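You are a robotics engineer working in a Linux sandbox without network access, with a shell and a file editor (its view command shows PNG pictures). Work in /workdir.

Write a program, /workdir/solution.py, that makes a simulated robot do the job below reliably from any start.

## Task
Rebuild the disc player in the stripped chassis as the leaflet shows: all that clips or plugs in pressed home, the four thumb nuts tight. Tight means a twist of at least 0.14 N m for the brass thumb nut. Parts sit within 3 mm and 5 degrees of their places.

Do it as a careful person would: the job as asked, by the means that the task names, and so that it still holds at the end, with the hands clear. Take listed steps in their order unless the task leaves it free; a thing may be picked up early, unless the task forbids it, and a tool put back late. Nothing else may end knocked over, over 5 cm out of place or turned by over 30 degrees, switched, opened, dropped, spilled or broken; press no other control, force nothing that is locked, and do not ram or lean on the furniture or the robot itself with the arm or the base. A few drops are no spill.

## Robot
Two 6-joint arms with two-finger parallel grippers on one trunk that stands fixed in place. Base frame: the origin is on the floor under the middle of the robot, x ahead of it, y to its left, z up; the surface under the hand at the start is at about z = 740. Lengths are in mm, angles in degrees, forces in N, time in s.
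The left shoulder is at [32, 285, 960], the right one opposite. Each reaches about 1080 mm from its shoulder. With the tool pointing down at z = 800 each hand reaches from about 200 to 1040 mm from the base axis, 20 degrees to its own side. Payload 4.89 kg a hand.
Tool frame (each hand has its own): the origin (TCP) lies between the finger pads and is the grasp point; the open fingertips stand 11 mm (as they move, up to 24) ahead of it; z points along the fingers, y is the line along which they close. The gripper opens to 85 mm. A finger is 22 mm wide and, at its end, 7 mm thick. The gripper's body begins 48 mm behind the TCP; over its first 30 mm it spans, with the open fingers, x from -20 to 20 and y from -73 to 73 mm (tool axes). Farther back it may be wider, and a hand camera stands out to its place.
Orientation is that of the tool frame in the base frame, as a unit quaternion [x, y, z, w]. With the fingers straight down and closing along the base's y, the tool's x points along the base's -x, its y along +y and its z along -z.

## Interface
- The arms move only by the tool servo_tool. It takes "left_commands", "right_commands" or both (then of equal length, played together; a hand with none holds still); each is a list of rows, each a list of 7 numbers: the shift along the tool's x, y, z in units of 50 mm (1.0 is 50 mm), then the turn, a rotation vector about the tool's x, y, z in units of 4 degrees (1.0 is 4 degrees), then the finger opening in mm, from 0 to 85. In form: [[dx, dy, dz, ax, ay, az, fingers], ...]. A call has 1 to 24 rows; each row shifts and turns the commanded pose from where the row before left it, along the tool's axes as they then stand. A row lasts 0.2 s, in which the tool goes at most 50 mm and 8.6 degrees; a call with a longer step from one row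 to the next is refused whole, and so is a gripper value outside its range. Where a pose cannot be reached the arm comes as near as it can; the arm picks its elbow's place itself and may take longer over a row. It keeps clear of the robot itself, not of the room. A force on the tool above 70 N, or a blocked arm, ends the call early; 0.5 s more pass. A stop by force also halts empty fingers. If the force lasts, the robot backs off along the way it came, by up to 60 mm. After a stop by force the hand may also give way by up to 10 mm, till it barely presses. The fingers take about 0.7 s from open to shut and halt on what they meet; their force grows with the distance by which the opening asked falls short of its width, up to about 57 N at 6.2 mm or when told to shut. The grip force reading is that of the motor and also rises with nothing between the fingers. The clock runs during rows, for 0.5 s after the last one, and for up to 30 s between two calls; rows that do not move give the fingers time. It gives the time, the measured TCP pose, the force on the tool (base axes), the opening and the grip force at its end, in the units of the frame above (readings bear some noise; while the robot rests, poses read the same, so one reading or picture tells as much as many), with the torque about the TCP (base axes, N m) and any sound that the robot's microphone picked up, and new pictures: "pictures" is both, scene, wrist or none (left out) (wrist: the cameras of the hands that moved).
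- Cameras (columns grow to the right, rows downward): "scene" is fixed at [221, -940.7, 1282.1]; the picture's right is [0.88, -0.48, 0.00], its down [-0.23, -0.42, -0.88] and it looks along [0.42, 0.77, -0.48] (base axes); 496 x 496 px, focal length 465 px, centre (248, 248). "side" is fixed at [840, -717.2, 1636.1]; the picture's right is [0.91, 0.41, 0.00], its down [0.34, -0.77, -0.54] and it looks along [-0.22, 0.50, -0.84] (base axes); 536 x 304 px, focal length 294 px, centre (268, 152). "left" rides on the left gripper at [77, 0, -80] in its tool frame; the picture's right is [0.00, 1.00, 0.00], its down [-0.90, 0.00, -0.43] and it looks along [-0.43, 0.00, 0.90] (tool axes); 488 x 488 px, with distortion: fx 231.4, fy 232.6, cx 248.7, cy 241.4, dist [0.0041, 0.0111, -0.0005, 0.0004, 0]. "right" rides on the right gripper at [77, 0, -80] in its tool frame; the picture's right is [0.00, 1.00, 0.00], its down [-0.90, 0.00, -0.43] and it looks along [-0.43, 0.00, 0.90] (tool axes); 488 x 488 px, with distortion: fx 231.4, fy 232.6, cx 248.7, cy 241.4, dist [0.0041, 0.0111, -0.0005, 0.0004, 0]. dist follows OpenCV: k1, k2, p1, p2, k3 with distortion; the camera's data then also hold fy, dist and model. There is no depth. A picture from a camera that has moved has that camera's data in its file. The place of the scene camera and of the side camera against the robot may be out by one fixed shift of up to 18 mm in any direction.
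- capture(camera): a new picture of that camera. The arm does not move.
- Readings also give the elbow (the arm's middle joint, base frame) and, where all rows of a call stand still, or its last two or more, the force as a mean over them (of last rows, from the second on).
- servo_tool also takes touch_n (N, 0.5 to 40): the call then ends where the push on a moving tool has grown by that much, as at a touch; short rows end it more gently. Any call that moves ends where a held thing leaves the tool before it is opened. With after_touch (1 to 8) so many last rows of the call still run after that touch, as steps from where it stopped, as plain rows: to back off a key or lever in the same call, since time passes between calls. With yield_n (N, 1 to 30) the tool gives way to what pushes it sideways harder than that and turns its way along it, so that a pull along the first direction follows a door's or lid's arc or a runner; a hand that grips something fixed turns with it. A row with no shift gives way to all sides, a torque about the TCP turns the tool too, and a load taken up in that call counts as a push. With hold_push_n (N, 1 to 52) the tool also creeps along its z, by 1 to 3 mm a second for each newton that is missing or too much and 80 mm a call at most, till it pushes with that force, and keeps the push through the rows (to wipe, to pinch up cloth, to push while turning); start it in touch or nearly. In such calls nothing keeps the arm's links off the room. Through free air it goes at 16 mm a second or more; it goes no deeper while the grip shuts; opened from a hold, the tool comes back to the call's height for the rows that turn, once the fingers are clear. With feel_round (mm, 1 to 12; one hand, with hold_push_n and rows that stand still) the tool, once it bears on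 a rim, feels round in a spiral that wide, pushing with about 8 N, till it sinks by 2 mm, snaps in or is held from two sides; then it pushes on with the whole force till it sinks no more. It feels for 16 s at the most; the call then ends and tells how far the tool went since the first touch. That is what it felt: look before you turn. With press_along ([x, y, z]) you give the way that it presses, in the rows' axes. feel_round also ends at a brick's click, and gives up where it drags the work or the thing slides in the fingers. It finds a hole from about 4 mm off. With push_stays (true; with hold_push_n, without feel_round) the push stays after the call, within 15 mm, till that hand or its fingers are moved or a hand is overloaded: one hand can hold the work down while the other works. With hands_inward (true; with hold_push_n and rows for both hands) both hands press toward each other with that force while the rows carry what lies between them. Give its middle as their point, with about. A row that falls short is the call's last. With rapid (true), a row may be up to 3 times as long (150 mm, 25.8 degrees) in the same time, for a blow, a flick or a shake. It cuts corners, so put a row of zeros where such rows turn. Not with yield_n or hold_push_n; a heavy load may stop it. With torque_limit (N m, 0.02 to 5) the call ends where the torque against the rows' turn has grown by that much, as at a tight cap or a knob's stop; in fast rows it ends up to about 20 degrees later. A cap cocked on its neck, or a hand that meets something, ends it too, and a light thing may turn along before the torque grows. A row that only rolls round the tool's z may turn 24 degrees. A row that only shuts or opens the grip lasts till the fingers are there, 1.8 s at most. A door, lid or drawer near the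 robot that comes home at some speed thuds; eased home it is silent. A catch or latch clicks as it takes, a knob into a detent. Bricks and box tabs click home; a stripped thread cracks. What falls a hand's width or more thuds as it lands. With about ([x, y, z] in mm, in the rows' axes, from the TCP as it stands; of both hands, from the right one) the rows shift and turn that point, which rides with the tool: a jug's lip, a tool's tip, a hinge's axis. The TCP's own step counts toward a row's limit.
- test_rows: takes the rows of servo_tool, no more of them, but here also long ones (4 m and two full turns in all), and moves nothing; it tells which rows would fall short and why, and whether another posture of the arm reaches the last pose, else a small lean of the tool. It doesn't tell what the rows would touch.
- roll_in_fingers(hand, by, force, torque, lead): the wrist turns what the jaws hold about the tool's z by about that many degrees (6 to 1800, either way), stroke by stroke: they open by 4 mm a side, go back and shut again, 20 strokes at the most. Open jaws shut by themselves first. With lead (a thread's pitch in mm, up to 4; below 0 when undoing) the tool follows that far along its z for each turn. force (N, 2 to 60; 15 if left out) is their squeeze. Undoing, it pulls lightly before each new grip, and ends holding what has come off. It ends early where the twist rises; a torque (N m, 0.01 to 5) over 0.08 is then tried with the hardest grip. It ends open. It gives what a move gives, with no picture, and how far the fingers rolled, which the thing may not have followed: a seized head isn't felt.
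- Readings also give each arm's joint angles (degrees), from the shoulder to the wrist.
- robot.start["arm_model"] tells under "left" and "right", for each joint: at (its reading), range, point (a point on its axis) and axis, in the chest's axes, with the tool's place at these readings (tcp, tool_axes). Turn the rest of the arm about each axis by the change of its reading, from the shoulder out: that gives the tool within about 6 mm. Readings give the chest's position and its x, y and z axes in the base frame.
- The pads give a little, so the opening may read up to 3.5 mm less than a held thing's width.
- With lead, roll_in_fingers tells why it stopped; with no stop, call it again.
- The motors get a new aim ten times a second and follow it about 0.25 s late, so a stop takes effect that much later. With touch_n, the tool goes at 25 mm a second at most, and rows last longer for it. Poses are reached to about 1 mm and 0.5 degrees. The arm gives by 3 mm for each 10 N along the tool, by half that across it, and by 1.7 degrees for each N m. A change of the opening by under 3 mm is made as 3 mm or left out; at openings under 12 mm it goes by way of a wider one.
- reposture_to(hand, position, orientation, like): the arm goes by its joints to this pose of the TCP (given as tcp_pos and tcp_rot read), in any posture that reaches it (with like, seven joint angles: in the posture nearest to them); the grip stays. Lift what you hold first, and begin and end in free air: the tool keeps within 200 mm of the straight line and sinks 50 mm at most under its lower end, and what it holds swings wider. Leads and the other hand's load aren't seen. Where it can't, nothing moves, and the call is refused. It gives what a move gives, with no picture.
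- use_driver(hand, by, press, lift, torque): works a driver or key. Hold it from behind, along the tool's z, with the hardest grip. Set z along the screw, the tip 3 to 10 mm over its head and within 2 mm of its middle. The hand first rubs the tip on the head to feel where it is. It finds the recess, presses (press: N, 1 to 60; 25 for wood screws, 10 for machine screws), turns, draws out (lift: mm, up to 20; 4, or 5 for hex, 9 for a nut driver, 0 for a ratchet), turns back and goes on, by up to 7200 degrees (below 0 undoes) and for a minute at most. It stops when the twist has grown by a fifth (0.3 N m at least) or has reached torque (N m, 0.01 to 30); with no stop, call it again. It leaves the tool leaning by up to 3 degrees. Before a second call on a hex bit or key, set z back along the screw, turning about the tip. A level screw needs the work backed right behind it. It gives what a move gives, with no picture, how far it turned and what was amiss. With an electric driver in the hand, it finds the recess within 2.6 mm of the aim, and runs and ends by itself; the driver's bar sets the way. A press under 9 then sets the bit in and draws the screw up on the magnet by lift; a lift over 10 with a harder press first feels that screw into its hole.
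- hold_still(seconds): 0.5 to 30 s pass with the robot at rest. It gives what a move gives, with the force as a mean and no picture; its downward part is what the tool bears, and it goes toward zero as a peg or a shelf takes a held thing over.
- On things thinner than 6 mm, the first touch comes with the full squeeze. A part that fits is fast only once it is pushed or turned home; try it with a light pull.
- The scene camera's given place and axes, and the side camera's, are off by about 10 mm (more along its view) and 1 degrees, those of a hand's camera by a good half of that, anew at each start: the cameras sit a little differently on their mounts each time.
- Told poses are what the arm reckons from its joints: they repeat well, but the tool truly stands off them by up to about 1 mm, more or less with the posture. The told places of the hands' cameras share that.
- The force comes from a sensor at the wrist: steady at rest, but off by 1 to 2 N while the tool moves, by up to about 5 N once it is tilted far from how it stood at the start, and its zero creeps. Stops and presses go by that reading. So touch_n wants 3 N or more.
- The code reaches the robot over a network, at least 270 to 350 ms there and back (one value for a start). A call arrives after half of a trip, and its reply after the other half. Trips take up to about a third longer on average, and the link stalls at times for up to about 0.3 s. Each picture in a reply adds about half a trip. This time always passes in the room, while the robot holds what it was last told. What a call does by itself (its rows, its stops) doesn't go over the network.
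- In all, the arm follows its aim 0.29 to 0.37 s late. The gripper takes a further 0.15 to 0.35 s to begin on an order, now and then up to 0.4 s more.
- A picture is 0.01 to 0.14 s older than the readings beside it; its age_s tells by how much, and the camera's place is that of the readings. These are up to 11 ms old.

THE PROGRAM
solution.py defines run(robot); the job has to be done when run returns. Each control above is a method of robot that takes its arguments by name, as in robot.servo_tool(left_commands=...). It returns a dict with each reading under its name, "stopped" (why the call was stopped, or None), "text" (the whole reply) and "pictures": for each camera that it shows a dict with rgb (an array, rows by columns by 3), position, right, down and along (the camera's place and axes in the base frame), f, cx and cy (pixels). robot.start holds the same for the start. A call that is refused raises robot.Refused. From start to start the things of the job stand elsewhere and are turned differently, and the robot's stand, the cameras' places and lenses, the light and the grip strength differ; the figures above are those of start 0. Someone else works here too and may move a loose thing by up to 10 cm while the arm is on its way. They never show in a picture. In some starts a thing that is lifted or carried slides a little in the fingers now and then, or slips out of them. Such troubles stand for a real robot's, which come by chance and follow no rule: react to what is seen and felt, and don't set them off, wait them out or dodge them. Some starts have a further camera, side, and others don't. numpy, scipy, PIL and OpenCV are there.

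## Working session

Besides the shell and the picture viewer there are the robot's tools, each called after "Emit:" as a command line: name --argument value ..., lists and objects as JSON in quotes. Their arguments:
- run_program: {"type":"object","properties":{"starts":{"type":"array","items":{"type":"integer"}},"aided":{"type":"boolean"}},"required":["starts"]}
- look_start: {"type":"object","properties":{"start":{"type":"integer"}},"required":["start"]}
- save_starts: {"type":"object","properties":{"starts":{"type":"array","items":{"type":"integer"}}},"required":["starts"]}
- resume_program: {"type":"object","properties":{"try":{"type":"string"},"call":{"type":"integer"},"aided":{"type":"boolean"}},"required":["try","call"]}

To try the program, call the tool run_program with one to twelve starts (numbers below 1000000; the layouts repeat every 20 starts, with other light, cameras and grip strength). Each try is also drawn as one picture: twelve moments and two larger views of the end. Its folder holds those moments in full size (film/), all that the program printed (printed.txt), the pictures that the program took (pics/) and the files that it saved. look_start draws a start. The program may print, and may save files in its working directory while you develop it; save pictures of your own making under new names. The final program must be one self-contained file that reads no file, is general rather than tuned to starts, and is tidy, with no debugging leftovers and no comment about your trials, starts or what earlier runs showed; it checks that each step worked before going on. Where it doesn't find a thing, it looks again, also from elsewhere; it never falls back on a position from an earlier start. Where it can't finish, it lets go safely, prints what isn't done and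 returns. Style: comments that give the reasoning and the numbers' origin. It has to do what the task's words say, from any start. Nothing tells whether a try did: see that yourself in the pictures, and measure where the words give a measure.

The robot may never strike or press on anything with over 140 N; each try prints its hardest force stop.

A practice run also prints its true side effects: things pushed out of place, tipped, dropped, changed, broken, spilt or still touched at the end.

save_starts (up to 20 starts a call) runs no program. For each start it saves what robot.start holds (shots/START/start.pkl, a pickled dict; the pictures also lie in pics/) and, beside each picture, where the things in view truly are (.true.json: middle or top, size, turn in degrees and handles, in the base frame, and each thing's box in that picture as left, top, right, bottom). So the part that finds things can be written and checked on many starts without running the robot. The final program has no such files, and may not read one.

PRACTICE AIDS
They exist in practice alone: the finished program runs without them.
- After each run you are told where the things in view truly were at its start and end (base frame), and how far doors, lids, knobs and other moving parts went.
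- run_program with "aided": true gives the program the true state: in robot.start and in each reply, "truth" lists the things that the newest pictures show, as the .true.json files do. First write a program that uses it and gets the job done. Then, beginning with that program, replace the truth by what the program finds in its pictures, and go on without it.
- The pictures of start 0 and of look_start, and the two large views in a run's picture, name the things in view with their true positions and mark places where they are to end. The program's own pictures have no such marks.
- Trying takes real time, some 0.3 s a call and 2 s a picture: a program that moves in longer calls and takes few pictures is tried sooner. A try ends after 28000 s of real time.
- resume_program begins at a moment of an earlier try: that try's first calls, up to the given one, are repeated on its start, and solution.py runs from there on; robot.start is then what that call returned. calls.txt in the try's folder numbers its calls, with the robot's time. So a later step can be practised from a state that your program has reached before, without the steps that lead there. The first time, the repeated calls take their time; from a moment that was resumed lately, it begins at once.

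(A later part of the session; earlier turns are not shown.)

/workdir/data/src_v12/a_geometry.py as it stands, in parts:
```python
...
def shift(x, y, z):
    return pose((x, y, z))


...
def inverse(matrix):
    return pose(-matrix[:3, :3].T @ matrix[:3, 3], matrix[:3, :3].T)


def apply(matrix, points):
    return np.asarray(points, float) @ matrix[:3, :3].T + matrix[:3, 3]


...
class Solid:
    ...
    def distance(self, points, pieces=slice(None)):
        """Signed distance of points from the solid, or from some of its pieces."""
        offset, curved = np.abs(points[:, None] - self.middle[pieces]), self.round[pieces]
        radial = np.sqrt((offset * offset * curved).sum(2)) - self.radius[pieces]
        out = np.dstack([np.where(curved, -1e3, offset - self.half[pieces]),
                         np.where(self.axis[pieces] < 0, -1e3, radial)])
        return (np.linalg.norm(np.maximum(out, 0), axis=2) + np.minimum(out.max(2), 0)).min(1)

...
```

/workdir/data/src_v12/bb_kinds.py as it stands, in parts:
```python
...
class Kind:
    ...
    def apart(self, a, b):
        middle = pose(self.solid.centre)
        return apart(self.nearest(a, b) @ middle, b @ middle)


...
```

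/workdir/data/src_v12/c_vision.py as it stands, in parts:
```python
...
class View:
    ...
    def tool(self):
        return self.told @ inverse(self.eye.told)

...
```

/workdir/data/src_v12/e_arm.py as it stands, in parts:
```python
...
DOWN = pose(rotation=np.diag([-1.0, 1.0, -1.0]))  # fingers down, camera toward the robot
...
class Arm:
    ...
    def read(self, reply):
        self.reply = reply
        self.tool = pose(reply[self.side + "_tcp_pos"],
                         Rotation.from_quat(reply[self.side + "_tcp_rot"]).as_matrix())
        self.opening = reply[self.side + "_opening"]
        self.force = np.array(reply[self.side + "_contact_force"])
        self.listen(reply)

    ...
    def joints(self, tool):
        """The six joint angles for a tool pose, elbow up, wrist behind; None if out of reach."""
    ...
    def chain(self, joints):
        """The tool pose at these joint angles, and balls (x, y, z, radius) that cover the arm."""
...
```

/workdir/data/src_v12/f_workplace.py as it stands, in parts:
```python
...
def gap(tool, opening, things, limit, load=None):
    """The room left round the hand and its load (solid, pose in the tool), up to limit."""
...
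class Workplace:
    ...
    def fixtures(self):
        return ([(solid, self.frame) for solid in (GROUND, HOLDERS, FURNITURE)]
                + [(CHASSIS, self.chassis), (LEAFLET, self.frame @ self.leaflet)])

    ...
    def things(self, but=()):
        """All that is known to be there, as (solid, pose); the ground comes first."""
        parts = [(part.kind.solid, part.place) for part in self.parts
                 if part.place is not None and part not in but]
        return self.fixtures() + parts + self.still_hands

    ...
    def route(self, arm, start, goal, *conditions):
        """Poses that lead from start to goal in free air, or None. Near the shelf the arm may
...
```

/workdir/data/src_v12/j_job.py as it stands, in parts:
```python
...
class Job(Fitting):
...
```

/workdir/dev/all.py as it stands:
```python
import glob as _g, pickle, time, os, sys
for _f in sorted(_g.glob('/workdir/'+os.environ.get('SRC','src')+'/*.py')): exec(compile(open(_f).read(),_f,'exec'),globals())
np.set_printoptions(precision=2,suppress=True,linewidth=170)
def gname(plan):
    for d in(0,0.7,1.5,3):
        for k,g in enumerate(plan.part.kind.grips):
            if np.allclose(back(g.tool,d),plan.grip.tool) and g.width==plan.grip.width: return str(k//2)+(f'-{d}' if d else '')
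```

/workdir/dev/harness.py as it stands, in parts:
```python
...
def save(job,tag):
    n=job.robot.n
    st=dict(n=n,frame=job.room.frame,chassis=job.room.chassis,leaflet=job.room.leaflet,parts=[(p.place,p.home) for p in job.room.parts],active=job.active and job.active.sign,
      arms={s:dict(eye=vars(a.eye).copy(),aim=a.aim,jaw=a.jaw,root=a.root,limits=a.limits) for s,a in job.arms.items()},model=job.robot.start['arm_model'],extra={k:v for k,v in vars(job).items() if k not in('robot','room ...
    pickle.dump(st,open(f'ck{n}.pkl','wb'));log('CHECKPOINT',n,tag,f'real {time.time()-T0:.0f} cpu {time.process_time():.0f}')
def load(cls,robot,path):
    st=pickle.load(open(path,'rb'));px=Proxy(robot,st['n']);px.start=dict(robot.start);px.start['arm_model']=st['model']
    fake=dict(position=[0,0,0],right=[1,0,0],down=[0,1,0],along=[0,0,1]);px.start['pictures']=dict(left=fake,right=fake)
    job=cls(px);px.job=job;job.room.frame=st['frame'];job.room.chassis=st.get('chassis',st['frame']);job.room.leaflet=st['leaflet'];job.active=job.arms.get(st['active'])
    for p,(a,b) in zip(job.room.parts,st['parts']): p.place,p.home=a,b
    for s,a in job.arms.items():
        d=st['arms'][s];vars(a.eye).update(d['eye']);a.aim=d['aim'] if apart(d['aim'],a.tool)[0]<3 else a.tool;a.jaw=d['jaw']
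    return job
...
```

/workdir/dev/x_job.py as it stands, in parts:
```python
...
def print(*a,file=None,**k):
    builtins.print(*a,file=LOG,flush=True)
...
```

```bash
cd /workdir
cat runs/061_start193/calls.txt; ls runs/061_start193/pics; cat src/e_arm.py
```

```text
1 2.4 s servo_tool
2 5.5 s servo_tool
000_left.json
000_left.png
000_right.json
000_right.png
000_scene.json
000_scene.png
000_side.json
000_side.png
# ---------------------------------------------------------------------------------------------
# One arm: its kinematics, its moves and its camera
# ---------------------------------------------------------------------------------------------

DOWN = pose(rotation=np.diag([-1.0, 1.0, -1.0]))  # fingers down, camera toward the robot


class Trouble(Exception):
    """A step did not work out; it may be tried again."""


class Lost(Trouble):
    """The part is not where it was thought to be."""


class Stuck(Exception):
    """A step did not work out, and trying it again would not help."""


class Eye:
    """A hand camera: told is its pose on the tool as reported, mount the correction to that,
    cast the mat's hue in its pictures."""

    def __init__(self, told):
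        self.told, self.mount, self.cast = told, np.eye(4), np.array([-0.2, 0.03])

    @property
    def on_tool(self):
        return self.told @ self.mount


class Arm:
    # Read off robot.start["arm_model"]: link lengths, and how far the upper arm, the forearm
    # and the wrist stand toward the robot's middle from the first joint's axis.
    UPPER, FORE, WRIST, TOOL = 425, 392, 100, 242
    INSETS = 138, 7, 134

    def __init__(self, robot, side):
        self.robot, self.side = robot, side
        self.sign = 1 if side == "left" else -1
        model = robot.start["arm_model"][side]
        self.root = np.add(robot.start["chest position"], model["point"][0])
        self.limits = np.delete(np.array(model["range"]), 2, axis=0) + (4, -4)  # the third is fixed
        self.snaps, self.bent = 0, False
        self.read(robot.start)
        self.aim, self.jaw = self.tool, min(self.opening, 85)
        self.eye = Eye(inverse(self.tool) @ told_place(robot.start["pictures"][side]))

    def read(self, reply):
        self.reply = reply
        self.tool = pose(reply[self.side + "_tcp_pos"],
                         Rotation.from_quat(reply[self.side + "_tcp_rot"]).as_matrix())
        self.opening = reply[self.side + "_opening"]
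        self.force = np.array(reply[self.side + "_contact_force"])
        self.listen(reply)

    def listen(self, reply):
        self.snaps += bool(re.search("^heard.*snap", reply["text"], re.MULTILINE))

    def joints(self, tool):
        """The six joint angles for a tool pose, elbow up, wrist behind; None if out of reach."""
        wrist = tool[:3, 3] - self.TOOL * tool[:3, 2] - self.root
        radius = np.hypot(*wrist[:2])
        if radius < self.INSETS[2] + 30:
            return None
        heading = np.arctan2(wrist[1], wrist[0]) + self.sign * np.arcsin(self.INSETS[2] / radius)
        ahead = np.array([np.cos(heading), np.sin(heading), 0])
        left = np.cross(Z, ahead)
        link = unit(np.cross(tool[:3, 2], left))
        x, z = (wrist - self.WRIST * link) @ np.array([ahead, Z]).T
        cosine = (x * x + z * z - self.UPPER ** 2 - self.FORE ** 2) / (2 * self.UPPER * self.FORE)
        if abs(cosine) > 0.985:  # a straight elbow cannot follow small moves
            return None
        elbow = np.arccos(cosine)
        shoulder = (np.arctan2(x, z)
                    - np.arctan2(self.FORE * np.sin(elbow), self.UPPER + self.FORE * cosine))
        found = np.degrees([-self.sign * heading, shoulder, elbow,
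                            shoulder + elbow + np.arctan2(link[2], link @ ahead),
                            np.arccos(-self.sign * tool[:3, 2] @ left),
                            -self.sign * np.arctan2(link @ tool[:3, 1], -link @ tool[:3, 0])])
        within = (found > self.limits[:, 0]) & (found < self.limits[:, 1])
        supple = 25 < found[4] < 155  # the wrist locks at 0 and 180
        # By test_rows: a wrist cocked upward meets the upper arm before the elbow's range ends.
        cramped = found[2] + max(0, found[3] - 210) / 5 > 159.5
        return found if within.all() and supple and not cramped else None

    def chain(self, joints):
        """The tool pose at these joint angles, and balls (x, y, z, radius) that cover the arm."""
        frame = pose(self.root) @ turn(Z, -self.sign * joints[0])
        upper = frame @ turn(Y, joints[1])
        fore = upper @ shift(0, 0, self.UPPER) @ turn(Y, joints[2])
        link = fore @ shift(0, -self.sign * self.INSETS[2], self.FORE) @ turn(Y, -joints[3])
        wrist = link @ shift(self.WRIST, 0, 0) @ turn(X, self.sign * (joints[4] - 90))
        tool = wrist @ shift(0, 0, -self.TOOL) @ turn(Z, self.sign * joints[5]) @ DOWN
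        a, b, c = -self.sign * np.array(self.INSETS)
        cap = (0, self.sign * 14, self.FORE)
        spans = [(upper, (0, a, 150), (0, a, self.UPPER), 62),
                 (fore, (0, b, 0), (0, b, self.FORE), 48),
                 (fore, (0, self.sign * 10, 0), (0, a, 0), 62),
                 (fore, cap - 70 * Z, cap, 50),
                 (fore, (0, 0, self.FORE), (0, c, self.FORE), 46),
                 (link, (-20, 0, 0), (self.WRIST, 0, 0), 46),
                 (wrist, (0, 0, 20), (0, 0, -60), 46)]
        return tool, np.vstack([np.c_[apply(place, np.linspace(start, end, 8)), np.full(8, radius)]
                                for place, start, end, radius in spans])

    def rows(self, poses, jaw, stride):
        """servo_tool's rows through these poses, each with the pose that it ends at. A row goes
        stride mm at most, and turns just under the 8.6 degrees allowed."""
        rows, last = [], self.aim
        for goal in poses:
            start, step = last, step_of(inverse(last) @ goal)
            count = max(1, int(np.ceil(np.divide(apart(last, goal), (stride, 8.3)).max())))
            for k in range(1, count + 1):
                here = start @ twist(step * k / count)
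                rows.append(([*(step_of(inverse(last) @ here) / (50, 50, 50, 4, 4, 4)), jaw], here))
                last = here
        return rows

    def move(self, poses, jaw=None, stride=48, rest=0, look=False, **options):
        """Moves through the poses and rests for some rows. Tells whether it got to the end."""
        self.jaw = self.jaw if jaw is None else float(np.clip(jaw, 0, 85))
        rows = self.rows(list(poses) + [poses[-1] if poses else self.aim] * rest, self.jaw, stride)
        while rows:
            now, rows = rows[:24], rows[24:]
            commands = {self.side + "_commands": [row for row, _ in now]}
            pictures = "wrist" if look and not rows else "none"
            self.read(self.robot.servo_tool(**commands, pictures=pictures, **options))
            self.aim = now[-1][1]
            if self.reply["stopped"] or re.search("out of reach|leant on", self.reply["text"]):
                self.aim = self.tool
                if "left the tool" in (self.reply["stopped"] or ""):
                    raise Lost("it slipped out of the fingers")
                return False
        distance, degrees = apart(self.aim, self.tool)
        pushing, free = "hold_push_n" in options, np.linalg.norm(self.force) < 6
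        if pushing or (free and (self.bent or distance > 3 or degrees > 1.5)):
            self.aim = self.tool  # the robot has shifted its own aim
        self.bent = pushing or (self.bent and not free)
        return True

    def settle(self, goal, within, yaw=None):
        """Nudges the tool toward a pose, and if a tolerance is given, its yaw as well. The joints
        move in steps worth about 1 mm, so a nudge may do nothing or too much."""
        for _ in range(4):
            miss = goal[:3, 3] - self.tool[:3, 3]
            degrees = step_of(goal @ inverse(self.tool))[5] if yaw else 0
            if (np.abs(miss) < within).all() and abs(degrees) <= (yaw or 0):
                break
            turned = turn(Z, 0.6 * degrees) @ self.aim
            self.move([pose(self.aim[:3, 3] + 0.6 * miss, turned[:3, :3])])

    def lower(self, distance, force=5, **options):
        """Goes straight down, at 10 mm a second, till it touches. Tells whether it did."""
        return not self.move([moved(self.aim, -distance * Z)], stride=2, touch_n=force, **options)

    def push(self, force, **options):
        """Presses straight down, however the tool leans. Under load the arm bends sideways, by
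        1 mm for each 7 N, so it first gives way to what is left of that from the last push."""
        aside = self.force * (1, 1, 0) / 7 * (self.bent and "feel_round" not in options)
        self.move([moved(self.aim, aside)], rest=3, hold_push_n=force,
                  press_along=list(-self.aim[2, :3]), **options)

    def roll(self, degrees, torque, lead):
        """Screws on what the fingers hold, and leaves them open. Tells whether the twist rose to
        the torque, and how far they rolled."""
        self.read(self.robot.roll_in_fingers(hand=self.side, by=degrees, torque=torque, lead=lead))
        self.aim, self.jaw = self.tool, self.opening
        text = self.reply["text"]
        return "rose to the torque" in text, abs(float(re.search(r"rolled: (\S+)", text)[1]))

    def view(self):
        """The picture that came with the last move, or a new one."""
        reply = self.reply
        if self.side not in (reply.get("pictures") or {}):
            reply = self.robot.capture(camera=self.side)
            self.listen(reply)
        return View(reply["pictures"][self.side], self.eye, self.opening)
```

Emit:
save_starts --starts '[193]'

```text
shots/193: start.pkl, pics/000_scene.true.json, pics/000_right.true.json, pics/000_left.true.json, pics/000_side.true.json
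```

View /workdir/runs/061_start193/film.png

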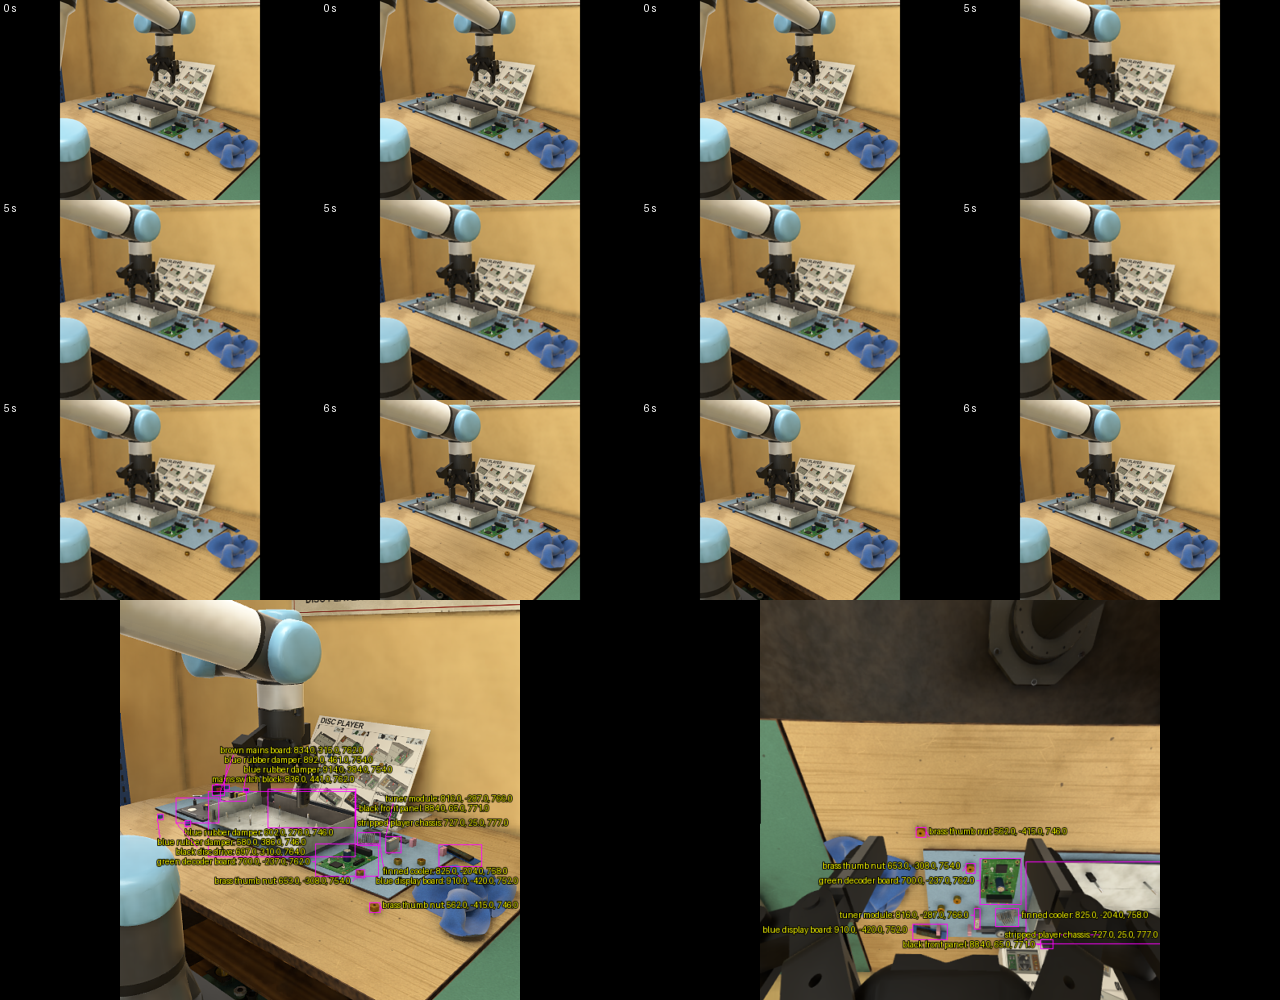

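```bash
cd /workdir && cat > /tmp/t_st.py <<'E'
exec(open('/workdir/dev/all.py').read())
import glob
class Fake: pass
names={id(v):k for k,v in globals().items() if isinstance(v,Solid)}
for n in sorted(int(os.path.basename(d)) for d in glob.glob('/workdir/shots/*')):
    if sys.argv[1:] and str(n) not in sys.argv[1:]: continue
    r=Fake();r.start=pickle.load(open(f'/workdir/shots/{n}/start.pkl','rb'));r.start.setdefault('text','')
    job=Job(r);R=job.room;line=f'{n} '
    for s,goal in ((-1,shift(400,-330,1000)@DOWN),(1,shift(590,60,1040)@DOWN)):
        arm=job.arms[s];way=R.route(arm,arm.aim,goal,85,R.things())
        j=arm.joints(arm.aim)
        line+=f'| {arm.side} {arm.tool[:3,3].round().astype(int).tolist()} tilt {apart(arm.tool,DOWN)[1]:.0f} {"ok" if way else "NOWAY"} '
        if j is None: line+='NOJOINTS '+str(r.start[arm.side+'_joint angles'])
        else:
            _,balls=arm.chain(j)
            line+=str(min((round((so.distance(apply(inverse(p),balls[:,:3]))-balls[:,3]).min()),names[id(so)]) for so,p in R.fixtures()))+str(min((round(gap(arm.aim,85,[t],200)),names[id(t[0])]) for t in R.fixtures()))
    print(line)
E
python3 /tmp/t_st.py
```

```text
0 | right [553, -342, 1044] tilt 0 ok (353, 'GROUND')(200, 'CHASSIS')| left [646, 163, 1009] tilt 0 ok (160, 'FURNITURE')(192, 'CHASSIS')
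1 | right [638, -423, 1089] tilt 0 ok (334, 'GROUND')(200, 'CHASSIS')| left [641, 158, 1036] tilt 0 ok (160, 'FURNITURE')(200, 'CHASSIS')
2 | right [506, -243, 1097] tilt 0 ok (373, 'GROUND')(200, 'CHASSIS')| left [534, 172, 1054] tilt 0 ok (138, 'FURNITURE')(200, 'CHASSIS')
3 | right [604, -282, 1026] tilt 0 ok (348, 'GROUND')(200, 'CHASSIS')| left [520, 211, 1108] tilt 0 ok (130, 'FURNITURE')(200, 'CHASSIS')
4 | right [586, -369, 1049] tilt 0 ok (346, 'GROUND')(200, 'CHASSIS')| left [551, 102, 1108] tilt 0 ok (157, 'FURNITURE')(200, 'CHASSIS')
5 | right [614, -314, 1095] tilt 0 ok (347, 'GROUND')(200, 'CHASSIS')| left [540, 151, 1054] tilt 0 ok (144, 'FURNITURE')(200, 'CHASSIS')
6 | right [664, -304, 1082] tilt 0 ok (337, 'GROUND')(200, 'CHASSIS')| left [628, 203, 1106] tilt 0 ok (145, 'FURNITURE')(200, 'CHASSIS')
7 | right [519, -290, 1070] tilt 0 ok (365, 'GROUND')(200, 'CHASSIS')| left [543, 140, 1098] tilt 0 ok (145, 'FURNITURE')(200, 'CHASSIS')
8 | right [519, -211, 1070] tilt 0 ok (372, 'GROUND')(200, 'CHASSIS')| left [580, 263, 1023] tilt 0 ok (132, 'FURNITURE')(200, 'CHASSIS')
9 | right [684, -291, 1000] tilt 0 ok (329, 'GROUND')(191, 'CHASSIS')| left [645, 210, 1039] tilt 0 ok (146, 'FURNITURE')(200, 'CHASSIS')
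10 | right [583, -322, 1028] tilt 0 ok (349, 'GROUND')(200, 'CHASSIS')| left [554, 83, 1006] tilt 0 ok (171, 'FURNITURE')(193, 'CHASSIS')
11 | right [532, -176, 1106] tilt 0 ok (372, 'GROUND')(200, 'CHASSIS')| left [645, 299, 1101] tilt 0 ok (127, 'FURNITURE')(200, 'CHASSIS')
12 | right [717, -345, 1002] tilt 0 ok (303, 'FURNITURE')(200, 'CHASSIS')| left [616, 226, 1097] tilt 0 ok (139, 'FURNITURE')(200, 'CHASSIS')
13 | right [686, -377, 1047] tilt 0 ok (327, 'GROUND')(200, 'CHASSIS')| left [664, 251, 1020] tilt 0 ok (138, 'FURNITURE')(200, 'CHASSIS')
14 | right [641, -312, 1045] tilt 0 ok (340, 'GROUND')(200, 'CHASSIS')| left [597, 268, 1018] tilt 0 ok (132, 'FURNITURE')(200, 'CHASSIS')
15 | right [554, -306, 1007] tilt 0 ok (355, 'GROUND')(200, 'CHASSIS')| left [630, 212, 1072] tilt 0 ok (143, 'FURNITURE')(200, 'CHASSIS')
16 | right [536, -164, 1056] tilt 0 ok (370, 'GROUND')(200, 'CHASSIS')| left [660, 350, 999] tilt 0 ok (86, 'FURNITURE')(200, 'CHASSIS')
17 | right [615, -228, 1007] tilt 0 ok (339, 'CHASSIS')(189, 'CHASSIS')| left [630, 264, 1030] tilt 0 ok (134, 'FURNITURE')(200, 'CHASSIS')
18 | right [651, -322, 1061] tilt 0 ok (338, 'GROUND')(200, 'CHASSIS')| left [610, 276, 1104] tilt 0 ok (131, 'FURNITURE')(200, 'CHASSIS')
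19 | right [531, -178, 1020] tilt 0 ok (349, 'CHASSIS')(200, 'CHASSIS')| left [531, 279, 1043] tilt 0 ok (130, 'FURNITURE')(200, 'CHASSIS')
193 | right [639, -226, 1002] tilt 0 ok (334, 'CHASSIS')(184, 'CHASSIS')| left [415, 609, 999] tilt 0 NOWAY (-64, 'FURNITURE')(-62, 'FURNITURE')
```

```bash
cd /workdir && ls runs/061_start204/pics/*.png | xargs -n1 basename | tr '\n' ' '; sed -n 195,425p runs/061_start204/calls.txt | awk '{printf "%s:%s ",$1,$2}'
```

```text
000_left.png 000_right.png 000_scene.png 000_side.png 002_left.png 003_left.png 005_left.png 006_left.png 008_left.png 009_left.png 011_left.png 012_left.png 013_left.png 015_left.png 016_left.png 017_left.png 019_left.png 020_left.png 023_right.png 024_right.png 026_right.png 027_right.png 029_right.png 030_right.png 032_right.png 033_right.png 034_right.png 036_right.png 037_right.png 038_right.png 040_right.png 041_right.png 042_right.png 044_right.png 052_right.png 066_right.png 079_right.png 082_left.png 083_left.png 091_left.png 100_left.png 103_left.png 104_left.png 112_left.png 117_left.png 118_left.png 119_left.png 127_left.png 138_left.png 140_left.png 141_left.png 150_left.png 156_left.png 165_left.png 167_right.png 168_right.png 177_right.png 187_right.png 188_right.png 189_right.png 196_right.png 204_right.png 206_right.png 207_right.png 213_right.png 226_right.png 228_left.png 230_left.png 237_left.png 249_left.png 250_left.png 251_left.png 259_left.png 265_left.png 266_left.png 268_left.png 269_left.png 270_left.png 278_left.png 283_left.png 285_left.png 286_left.png 288_left.png 290_left.png 292_left.png 293_left.png 296_left.png 297_left.png 298_left.png 300_left.png 301_left.png 302_left.png 304_left.png 305_left.png 308_left.png 310_left.png 311_left.png 312_left.png 313_left.png 314_left.png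 315_left.png 316_left.png 321_left.png 326_left.png 327_left.png 328_left.png 333_left.png 337_left.png 338_left.png 340_left.png 345_left.png 349_left.png 350_left.png 351_left.png 356_left.png 361_left.png 362_left.png 363_left.png 368_left.png 372_left.png 373_left.png 374_left.png 380_left.png 384_left.png 385_left.png 386_left.png 391_left.png 395_left.png 396_left.png 397_left.png 403_left.png 407_left.png 408_left.png 409_left.png 414_left.png 418_left.png 419_left.png 421_left.png 426_left.png 430_left.png 431_left.png 432_left.png 437_left.png 441_left.png 442_left.png 444_left.png 449_left.png 453_left.png 454_left.png 455_left.png 460_left.png 464_left.png 465_left.png 466_left.png 472_left.png 476_left.png 195:488.8 196:490.0 197:492.2 198:494.2 199:499.6 200:501.7 201:503.7 202:504.8 203:506.0 204:507.2 205:508.4 206:510.1 207:511.9 208:513.7 209:515.4 210:517.6 211:519.2 212:523.7 213:525.4 214:527.9 215:530.3 216:531.5 217:533.6 218:535.4 219:541.0 220:543.2 221:545.1 222:546.2 223:551.0 224:552.8 225:554.9 226:556.5 227:564.4 228:566.2 229:574.5 230:576.2 231:578.1 232:580.4 233:581.6 234:582.7 235:584.9 236:586.6 237:591.2 238:594.6 239:596.6 240:599.6 241:601.4 242:602.9 243:611.2 244:612.3 245:614.1 246:622.4 247:627.0 248:629.1 249:637.4 250:641.8 251:643.5 252:645.9 253:651.9 254:654.3 255:656.2 256:662.1 257:664.7 258:668.0 259:670.0 260:683.7 261:685.5 262:687.2 263:689.8 264:695.9 265:698.2 266:700.2 267:705.9 268:707.7 269:710.0 270:712.0 271:723.9 272:725.7 273:728.1 274:730.3 275:732.5 276:734.5 277:736.2 278:738.2 279:740.9 280:742.7 281:744.3 282:750.7 283:752.5 284:754.3 285:756.5 286:758.4 287:760.3 288:762.1 289:764.0 290:766.7 291:768.5 292:770.3 293:776.6 294:778.3 295:780.2 296:782.5 297:784.7 298:786.4 299:788.0 300:790.2 301:792.8 302:794.5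 303:796.1 304:802.4 305:804.1 306:806.6 307:808.8 308:810.8 309:812.7 310:814.3 311:816.3 312:818.9 313:820.8 314:822.3 315:828.6 316:830.4 317:832.8 318:835.0 319:837.2 320:839.2 321:840.9 322:842.9 323:845.5 324:847.1 325:848.7 326:855.1 327:856.8 328:859.3 329:861.4 330:864.0 331:865.8 332:867.4 333:869.5 334:872.1 335:873.9 336:875.4 337:881.7 338:883.4 339:885.9 340:888.1 341:890.2 342:892.0 343:893.6 344:895.5 345:898.3 346:900.0 347:901.6 348:907.5 349:909.4 350:911.9 351:914.1 352:916.2 353:918.3 354:919.9 355:921.9 356:924.5 357:926.3 358:927.9 359:933.6 360:935.4 361:937.9 362:940.0 363:942.2 364:944.0 365:945.6 366:947.5 367:950.2 368:952.0 369:953.6 370:959.4 371:961.2 372:963.6 373:965.9 374:968.1 375:969.9 376:971.4 377:973.4 378:976.2 379:978.0 380:979.6 381:986.1 382:987.8 383:989.6 384:991.8 385:994.0 386:995.9 387:997.5 388:999.5 389:1002.0 390:1003.9 391:1005.6 392:1012.1 393:1013.9 394:1015.8 395:1018.0 396:1020.2 397:1021.9 398:1023.5 399:1025.5 400:1028.3 401:1030.1 402:1031.9 403:1038.4 404:1040.2 405:1042.0 406:1044.2 407:1046.5 408:1048.6 409:1050.4 410:1052.4 411:1055.0 412:1056.7 413:1058.5 414:1065.0 415:1066.8 416:1068.6 417:1070.9 418:1073.2 419:1075.2 420:1076.8 421:1078.8 422:1081.3 423:1083.1 424:1084.7 425:1088.5 
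```

View /workdir/runs/061_start204/film.png

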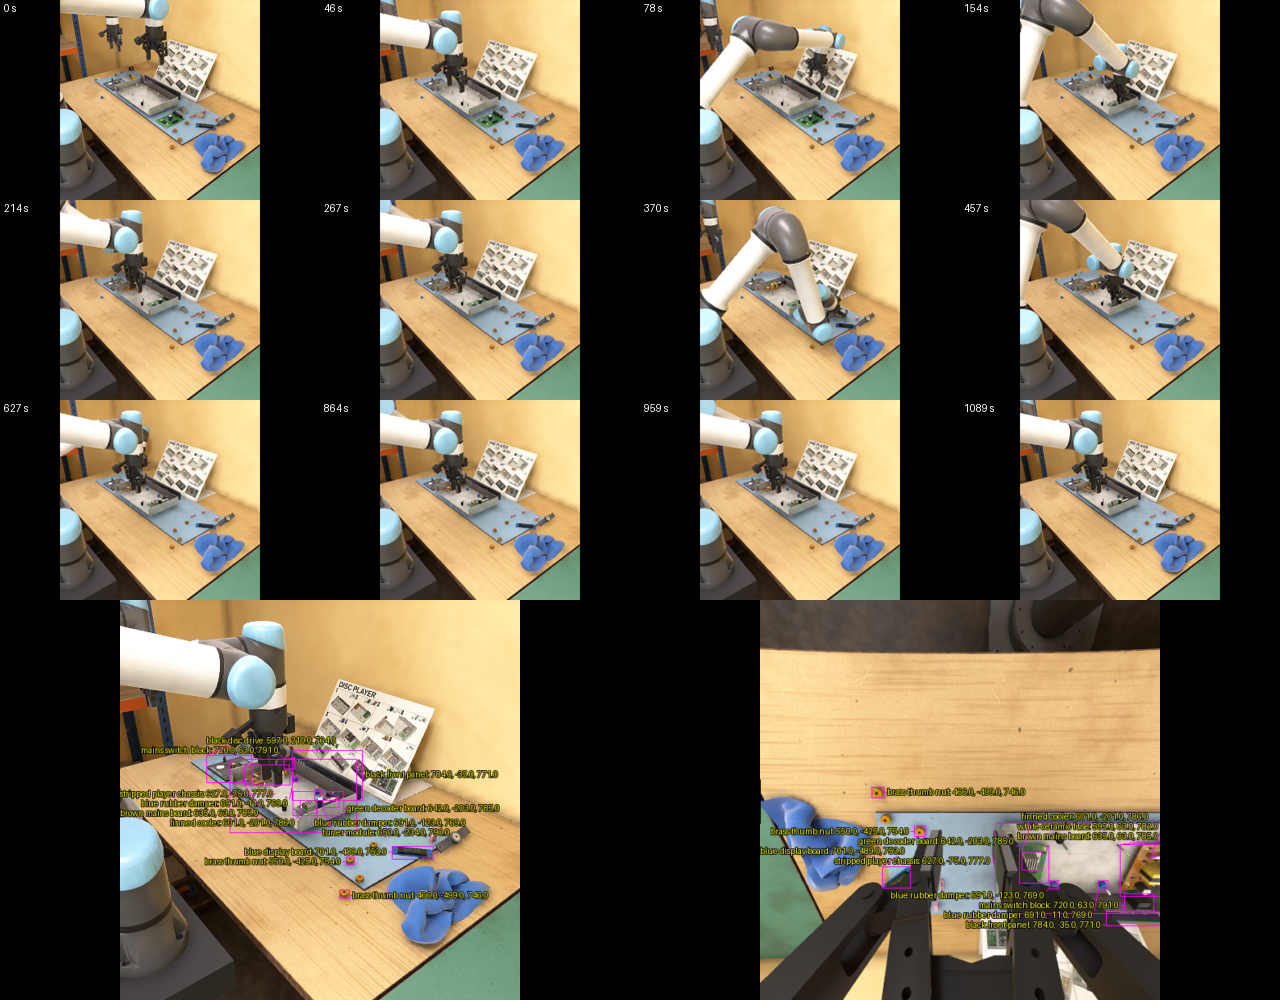

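```bash
cd /workdir
python3 -c "
from PIL import Image, ImageDraw
import json
ns=(313,314,315,316,321,326,327,328,333,337,338,340,345,349,350,351,356,361,362,363)
W=Image.new('RGB',(5*360,4*360))
for i,n in enumerate(ns):
    im=Image.open(f'runs/061_start204/pics/{n}_left.png').crop((124,130,364,370)).resize((360,360));ImageDraw.Draw(im).text((4,4),str(n),fill=(255,255,0));W.paste(im,((i%5)*360,(i//5)*360))
    j=json.load(open(f'runs/061_start204/pics/{n}_left.json')); print(n,j['position'],j['along'])
W.save('view/d204.png')
"; grep -n "damper" -B2 -A14 src/bb_kinds.py | sed -n 1,80p
```

```text
313 [794.5, 344.9, 945.7] [0.2342, 0.0032, -0.9722]
314 [795.2, 224.8, 945.5] [0.2343, 0.0041, -0.9722]
315 [734.3, 276.2, 911.4] [0.377, 0.2245, -0.8986]
316 [683.4, 245.3, 885.7] [0.377, 0.2247, -0.8985]
321 [685.3, 249.1, 886.7] [0.3759, 0.2118, -0.9021]
326 [685.1, 249.0, 886.6] [0.3763, 0.2117, -0.902]
327 [735.1, 278.3, 912.1] [0.3757, 0.2119, -0.9022]
328 [683.1, 247.7, 886.1] [0.3766, 0.2121, -0.9018]
333 [683.4, 247.6, 887.0] [0.3749, 0.2147, -0.9019]
337 [683.4, 247.5, 886.5] [0.375, 0.2147, -0.9018]
338 [734.4, 278.0, 911.3] [0.3728, 0.2123, -0.9033]
340 [683.0, 247.6, 886.2] [0.3736, 0.2126, -0.9029]
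345 [683.3, 248.0, 885.4] [0.3729, 0.2125, -0.9032]
349 [683.2, 247.8, 886.5] [0.3732, 0.2126, -0.903]
350 [735.6, 278.1, 911.6] [0.3695, 0.2131, -0.9045]
351 [683.4, 247.6, 886.3] [0.3706, 0.2131, -0.904]
356 [684.7, 248.4, 886.2] [0.3712, 0.21, -0.9045]
361 [684.0, 248.6, 886.2] [0.3717, 0.2096, -0.9044]
362 [734.4, 277.7, 911.1] [0.3739, 0.2185, -0.9013]
363 [683.2, 247.7, 886.5] [0.3725, 0.2132, -0.9032]
173-         + turning_grips((3, 0, 6.4), [Z], 12.8, X, aside=(-6, 6)),
174-         entry=10, catch=5.3, spin=Z, leans=(30,)),
175:    Kind("damper", DAMPER, 1, [(LEVEL, 0), (turn(X, 90), 180)],
176-         grips((0, 0, 3), [Y], 16, aside=(5, 8))
177-         + grips((1, 0, 4.5), [Y], 16, (0.36, 0, -1), cost=0.5)
178-         + turning_grips((6, 0, 5.5), [Y], 16, (0.27, 0, -1))
179-         + turning_grips((4, 0, 6), [Y], 16, X, aside=(6,))
180-         + turning_grips((-0.8, 0, 4), [Y], 16, (1, 0, -1), short=4.5)
181-         + turning_grips((3, 0, 12.5), [Y], 16, (1, 0, 0.36))
182-         + turning_grips((3, 0, 15), [Y], 16, (1, 0, 0.36), cost=1)
183-         + turning_grips((5, 0, 6), [Z], 12, X, aside=(-6, 6))
184-         + turning_grips((-1, 0, 6), [Z], 12, X, cost=1, aside=(-6, 6)),
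185-         entry=29, twins=[turn(X, 180)], spin=Z, leans=(30,)),
186-    Kind("fuse", FUSE, 1, [(LEVEL, 180)],
187-         # Held by the upper half of its ends, it dips into its clips before the pads land on them.
188-         grips((0, 0, 0), [Y], 32, short=2.7, aside=(5, 8), spare=0.7)
189-         + turning_grips((10, 0, -1.5), [Y], 32, cost=2, spare=0.7)
--
210-    Step("tuner", "decoder board", (6.35, -31, 9.3)),
211-    Step("cooler", "decoder board", (-38, 2, 4.8)),
212:    *(Step("damper", "chassis", (*stud, FLOOR)) for stud in STUDS),
213-    Step("drive", "chassis", (8, 8, 27)),
214-    *(Step("thumb nut", "chassis", (*stud, 34)) for stud in STUDS),
215-    Step("clamp bridge", "drive", (0, 0, 23.5)),
216-    Step("display", "chassis", (-70, -116, FLOOR)),
217-    Step("front panel", "chassis", (-91, 0, FLOOR)),
218-]
```

View /workdir/view/d204.png

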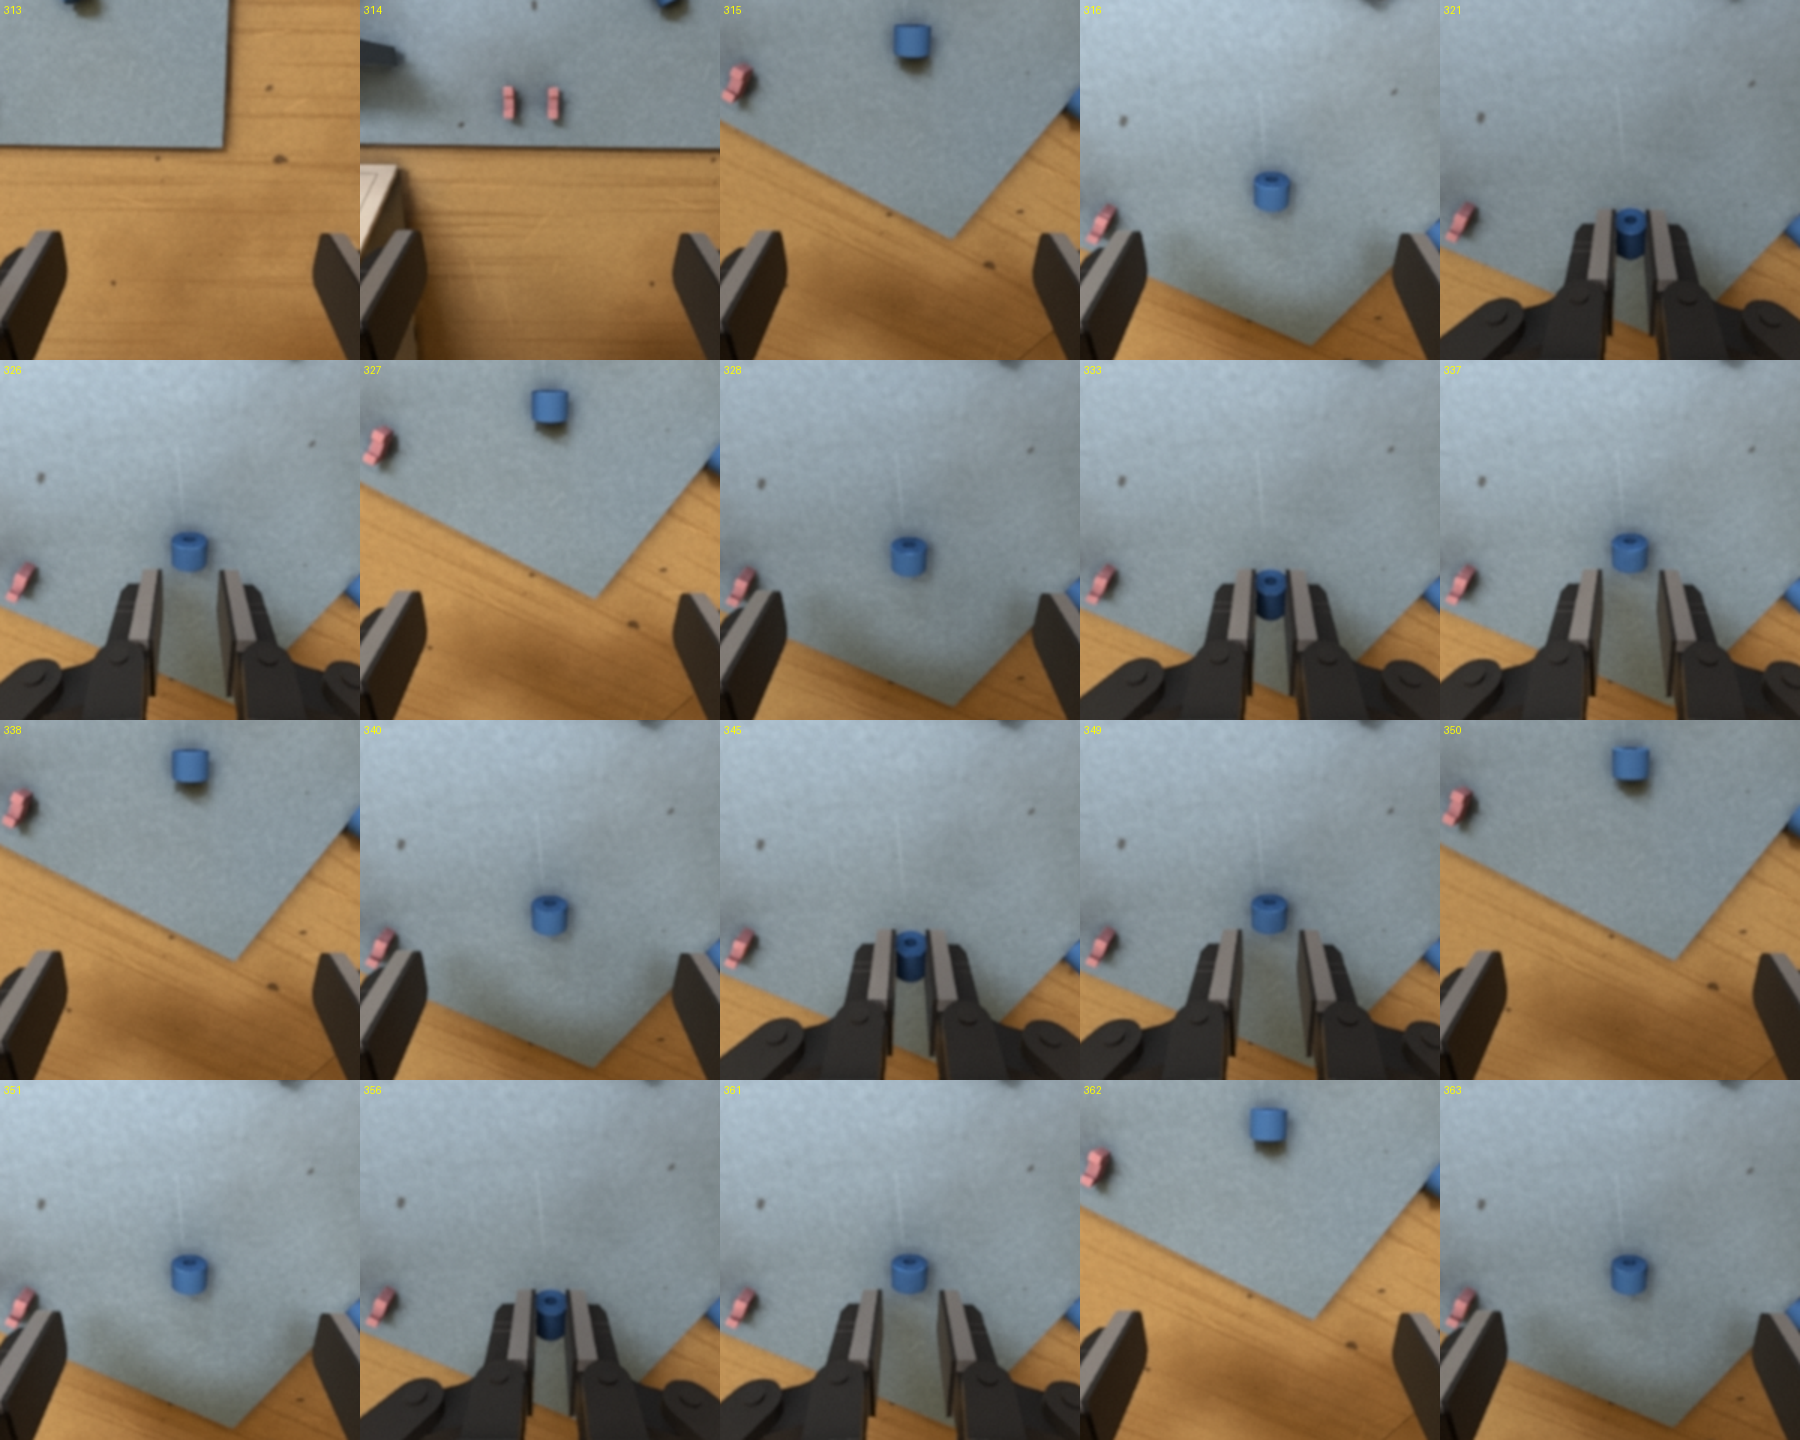

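Emit:
save_starts --starts '[1000,1001,1002,1003,1004,1005,1006,1007,1008,1009,1010,1011,1012,1013,1014,1015,1016,1017,1018,1019]'

```text
shots/1000: start.pkl, pics/000_scene.true.json, pics/000_right.true.json, pics/000_left.true.json, pics/000_side.true.json
shots/1001: start.pkl, pics/000_scene.true.json, pics/000_right.true.json, pics/000_left.true.json, pics/000_side.true.json
shots/1002: start.pkl, pics/000_scene.true.json, pics/000_right.true.json, pics/000_left.true.json, pics/000_side.true.json
shots/1003: start.pkl, pics/000_scene.true.json, pics/000_right.true.json, pics/000_left.true.json, pics/000_side.true.json
shots/1004: start.pkl, pics/000_scene.true.json, pics/000_right.true.json, pics/000_left.true.json, pics/000_side.true.json
shots/1005: start.pkl, pics/000_scene.true.json, pics/000_right.true.json, pics/000_left.true.json, pics/000_side.true.json
shots/1006: start.pkl, pics/000_scene.true.json, pics/000_right.true.json, pics/000_left.true.json, pics/000_side.true.json
shots/1007: start.pkl, pics/000_scene.true.json, pics/000_right.true.json, pics/000_left.true.json, pics/000_side.true.json
shots/1008: start.pkl, pics/000_scene.true.json, pics/000_right.true.json, pics/000_left.true.json, pics/000_side.true.json
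shots/1009: start.pkl, pics/000_scene.true.json, pics/000_right.true.json, pics/000_left.true.json, pics/000_side.true.json
shots/1010: start.pkl, pics/000_scene.true.json, pics/000_right.true.json, pics/000_left.true.json, pics/000_side.true.json
shots/1011: start.pkl, pics/000_scene.true.json, pics/000_right.true.json, pics/000_left.true.json, pics/000_side.true.json
shots/1012: start.pkl, pics/000_scene.true.json, pics/000_right.true.json, pics/000_left.true.json, pics/000_side.true.json
shots/1013: start.pkl, pics/000_scene.true.json, pics/000_right.true.json, pics/000_left.true.json, pics/000_side.true.json
shots/1014: start.pkl, pics/000_scene.true.json, pics/000_right.true.json, pics/000_left.true.json, pics/000_side.true.json
shots/1015: start.pkl, pics/000_scene.true.json, pics/000_right.true.json, pics/000_left.true.json, pics/000_side.true.json
shots/1016: start.pkl, pics/000_scene.true.json, pics/000_right.true.json, pics/000_left.true.json, pics/000_side.true.json
shots/1017: start.pkl, pics/000_scene.true.json, pics/000_right.true.json, pics/000_left.true.json, pics/000_side.true.json
shots/1018: start.pkl, pics/000_scene.true.json, pics/000_right.true.json, pics/000_left.true.json, pics/000_side.true.json
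shots/1019: start.pkl, pics/000_scene.true.json, pics/000_right.true.json, pics/000_left.true.json, pics/000_side.true.json
```

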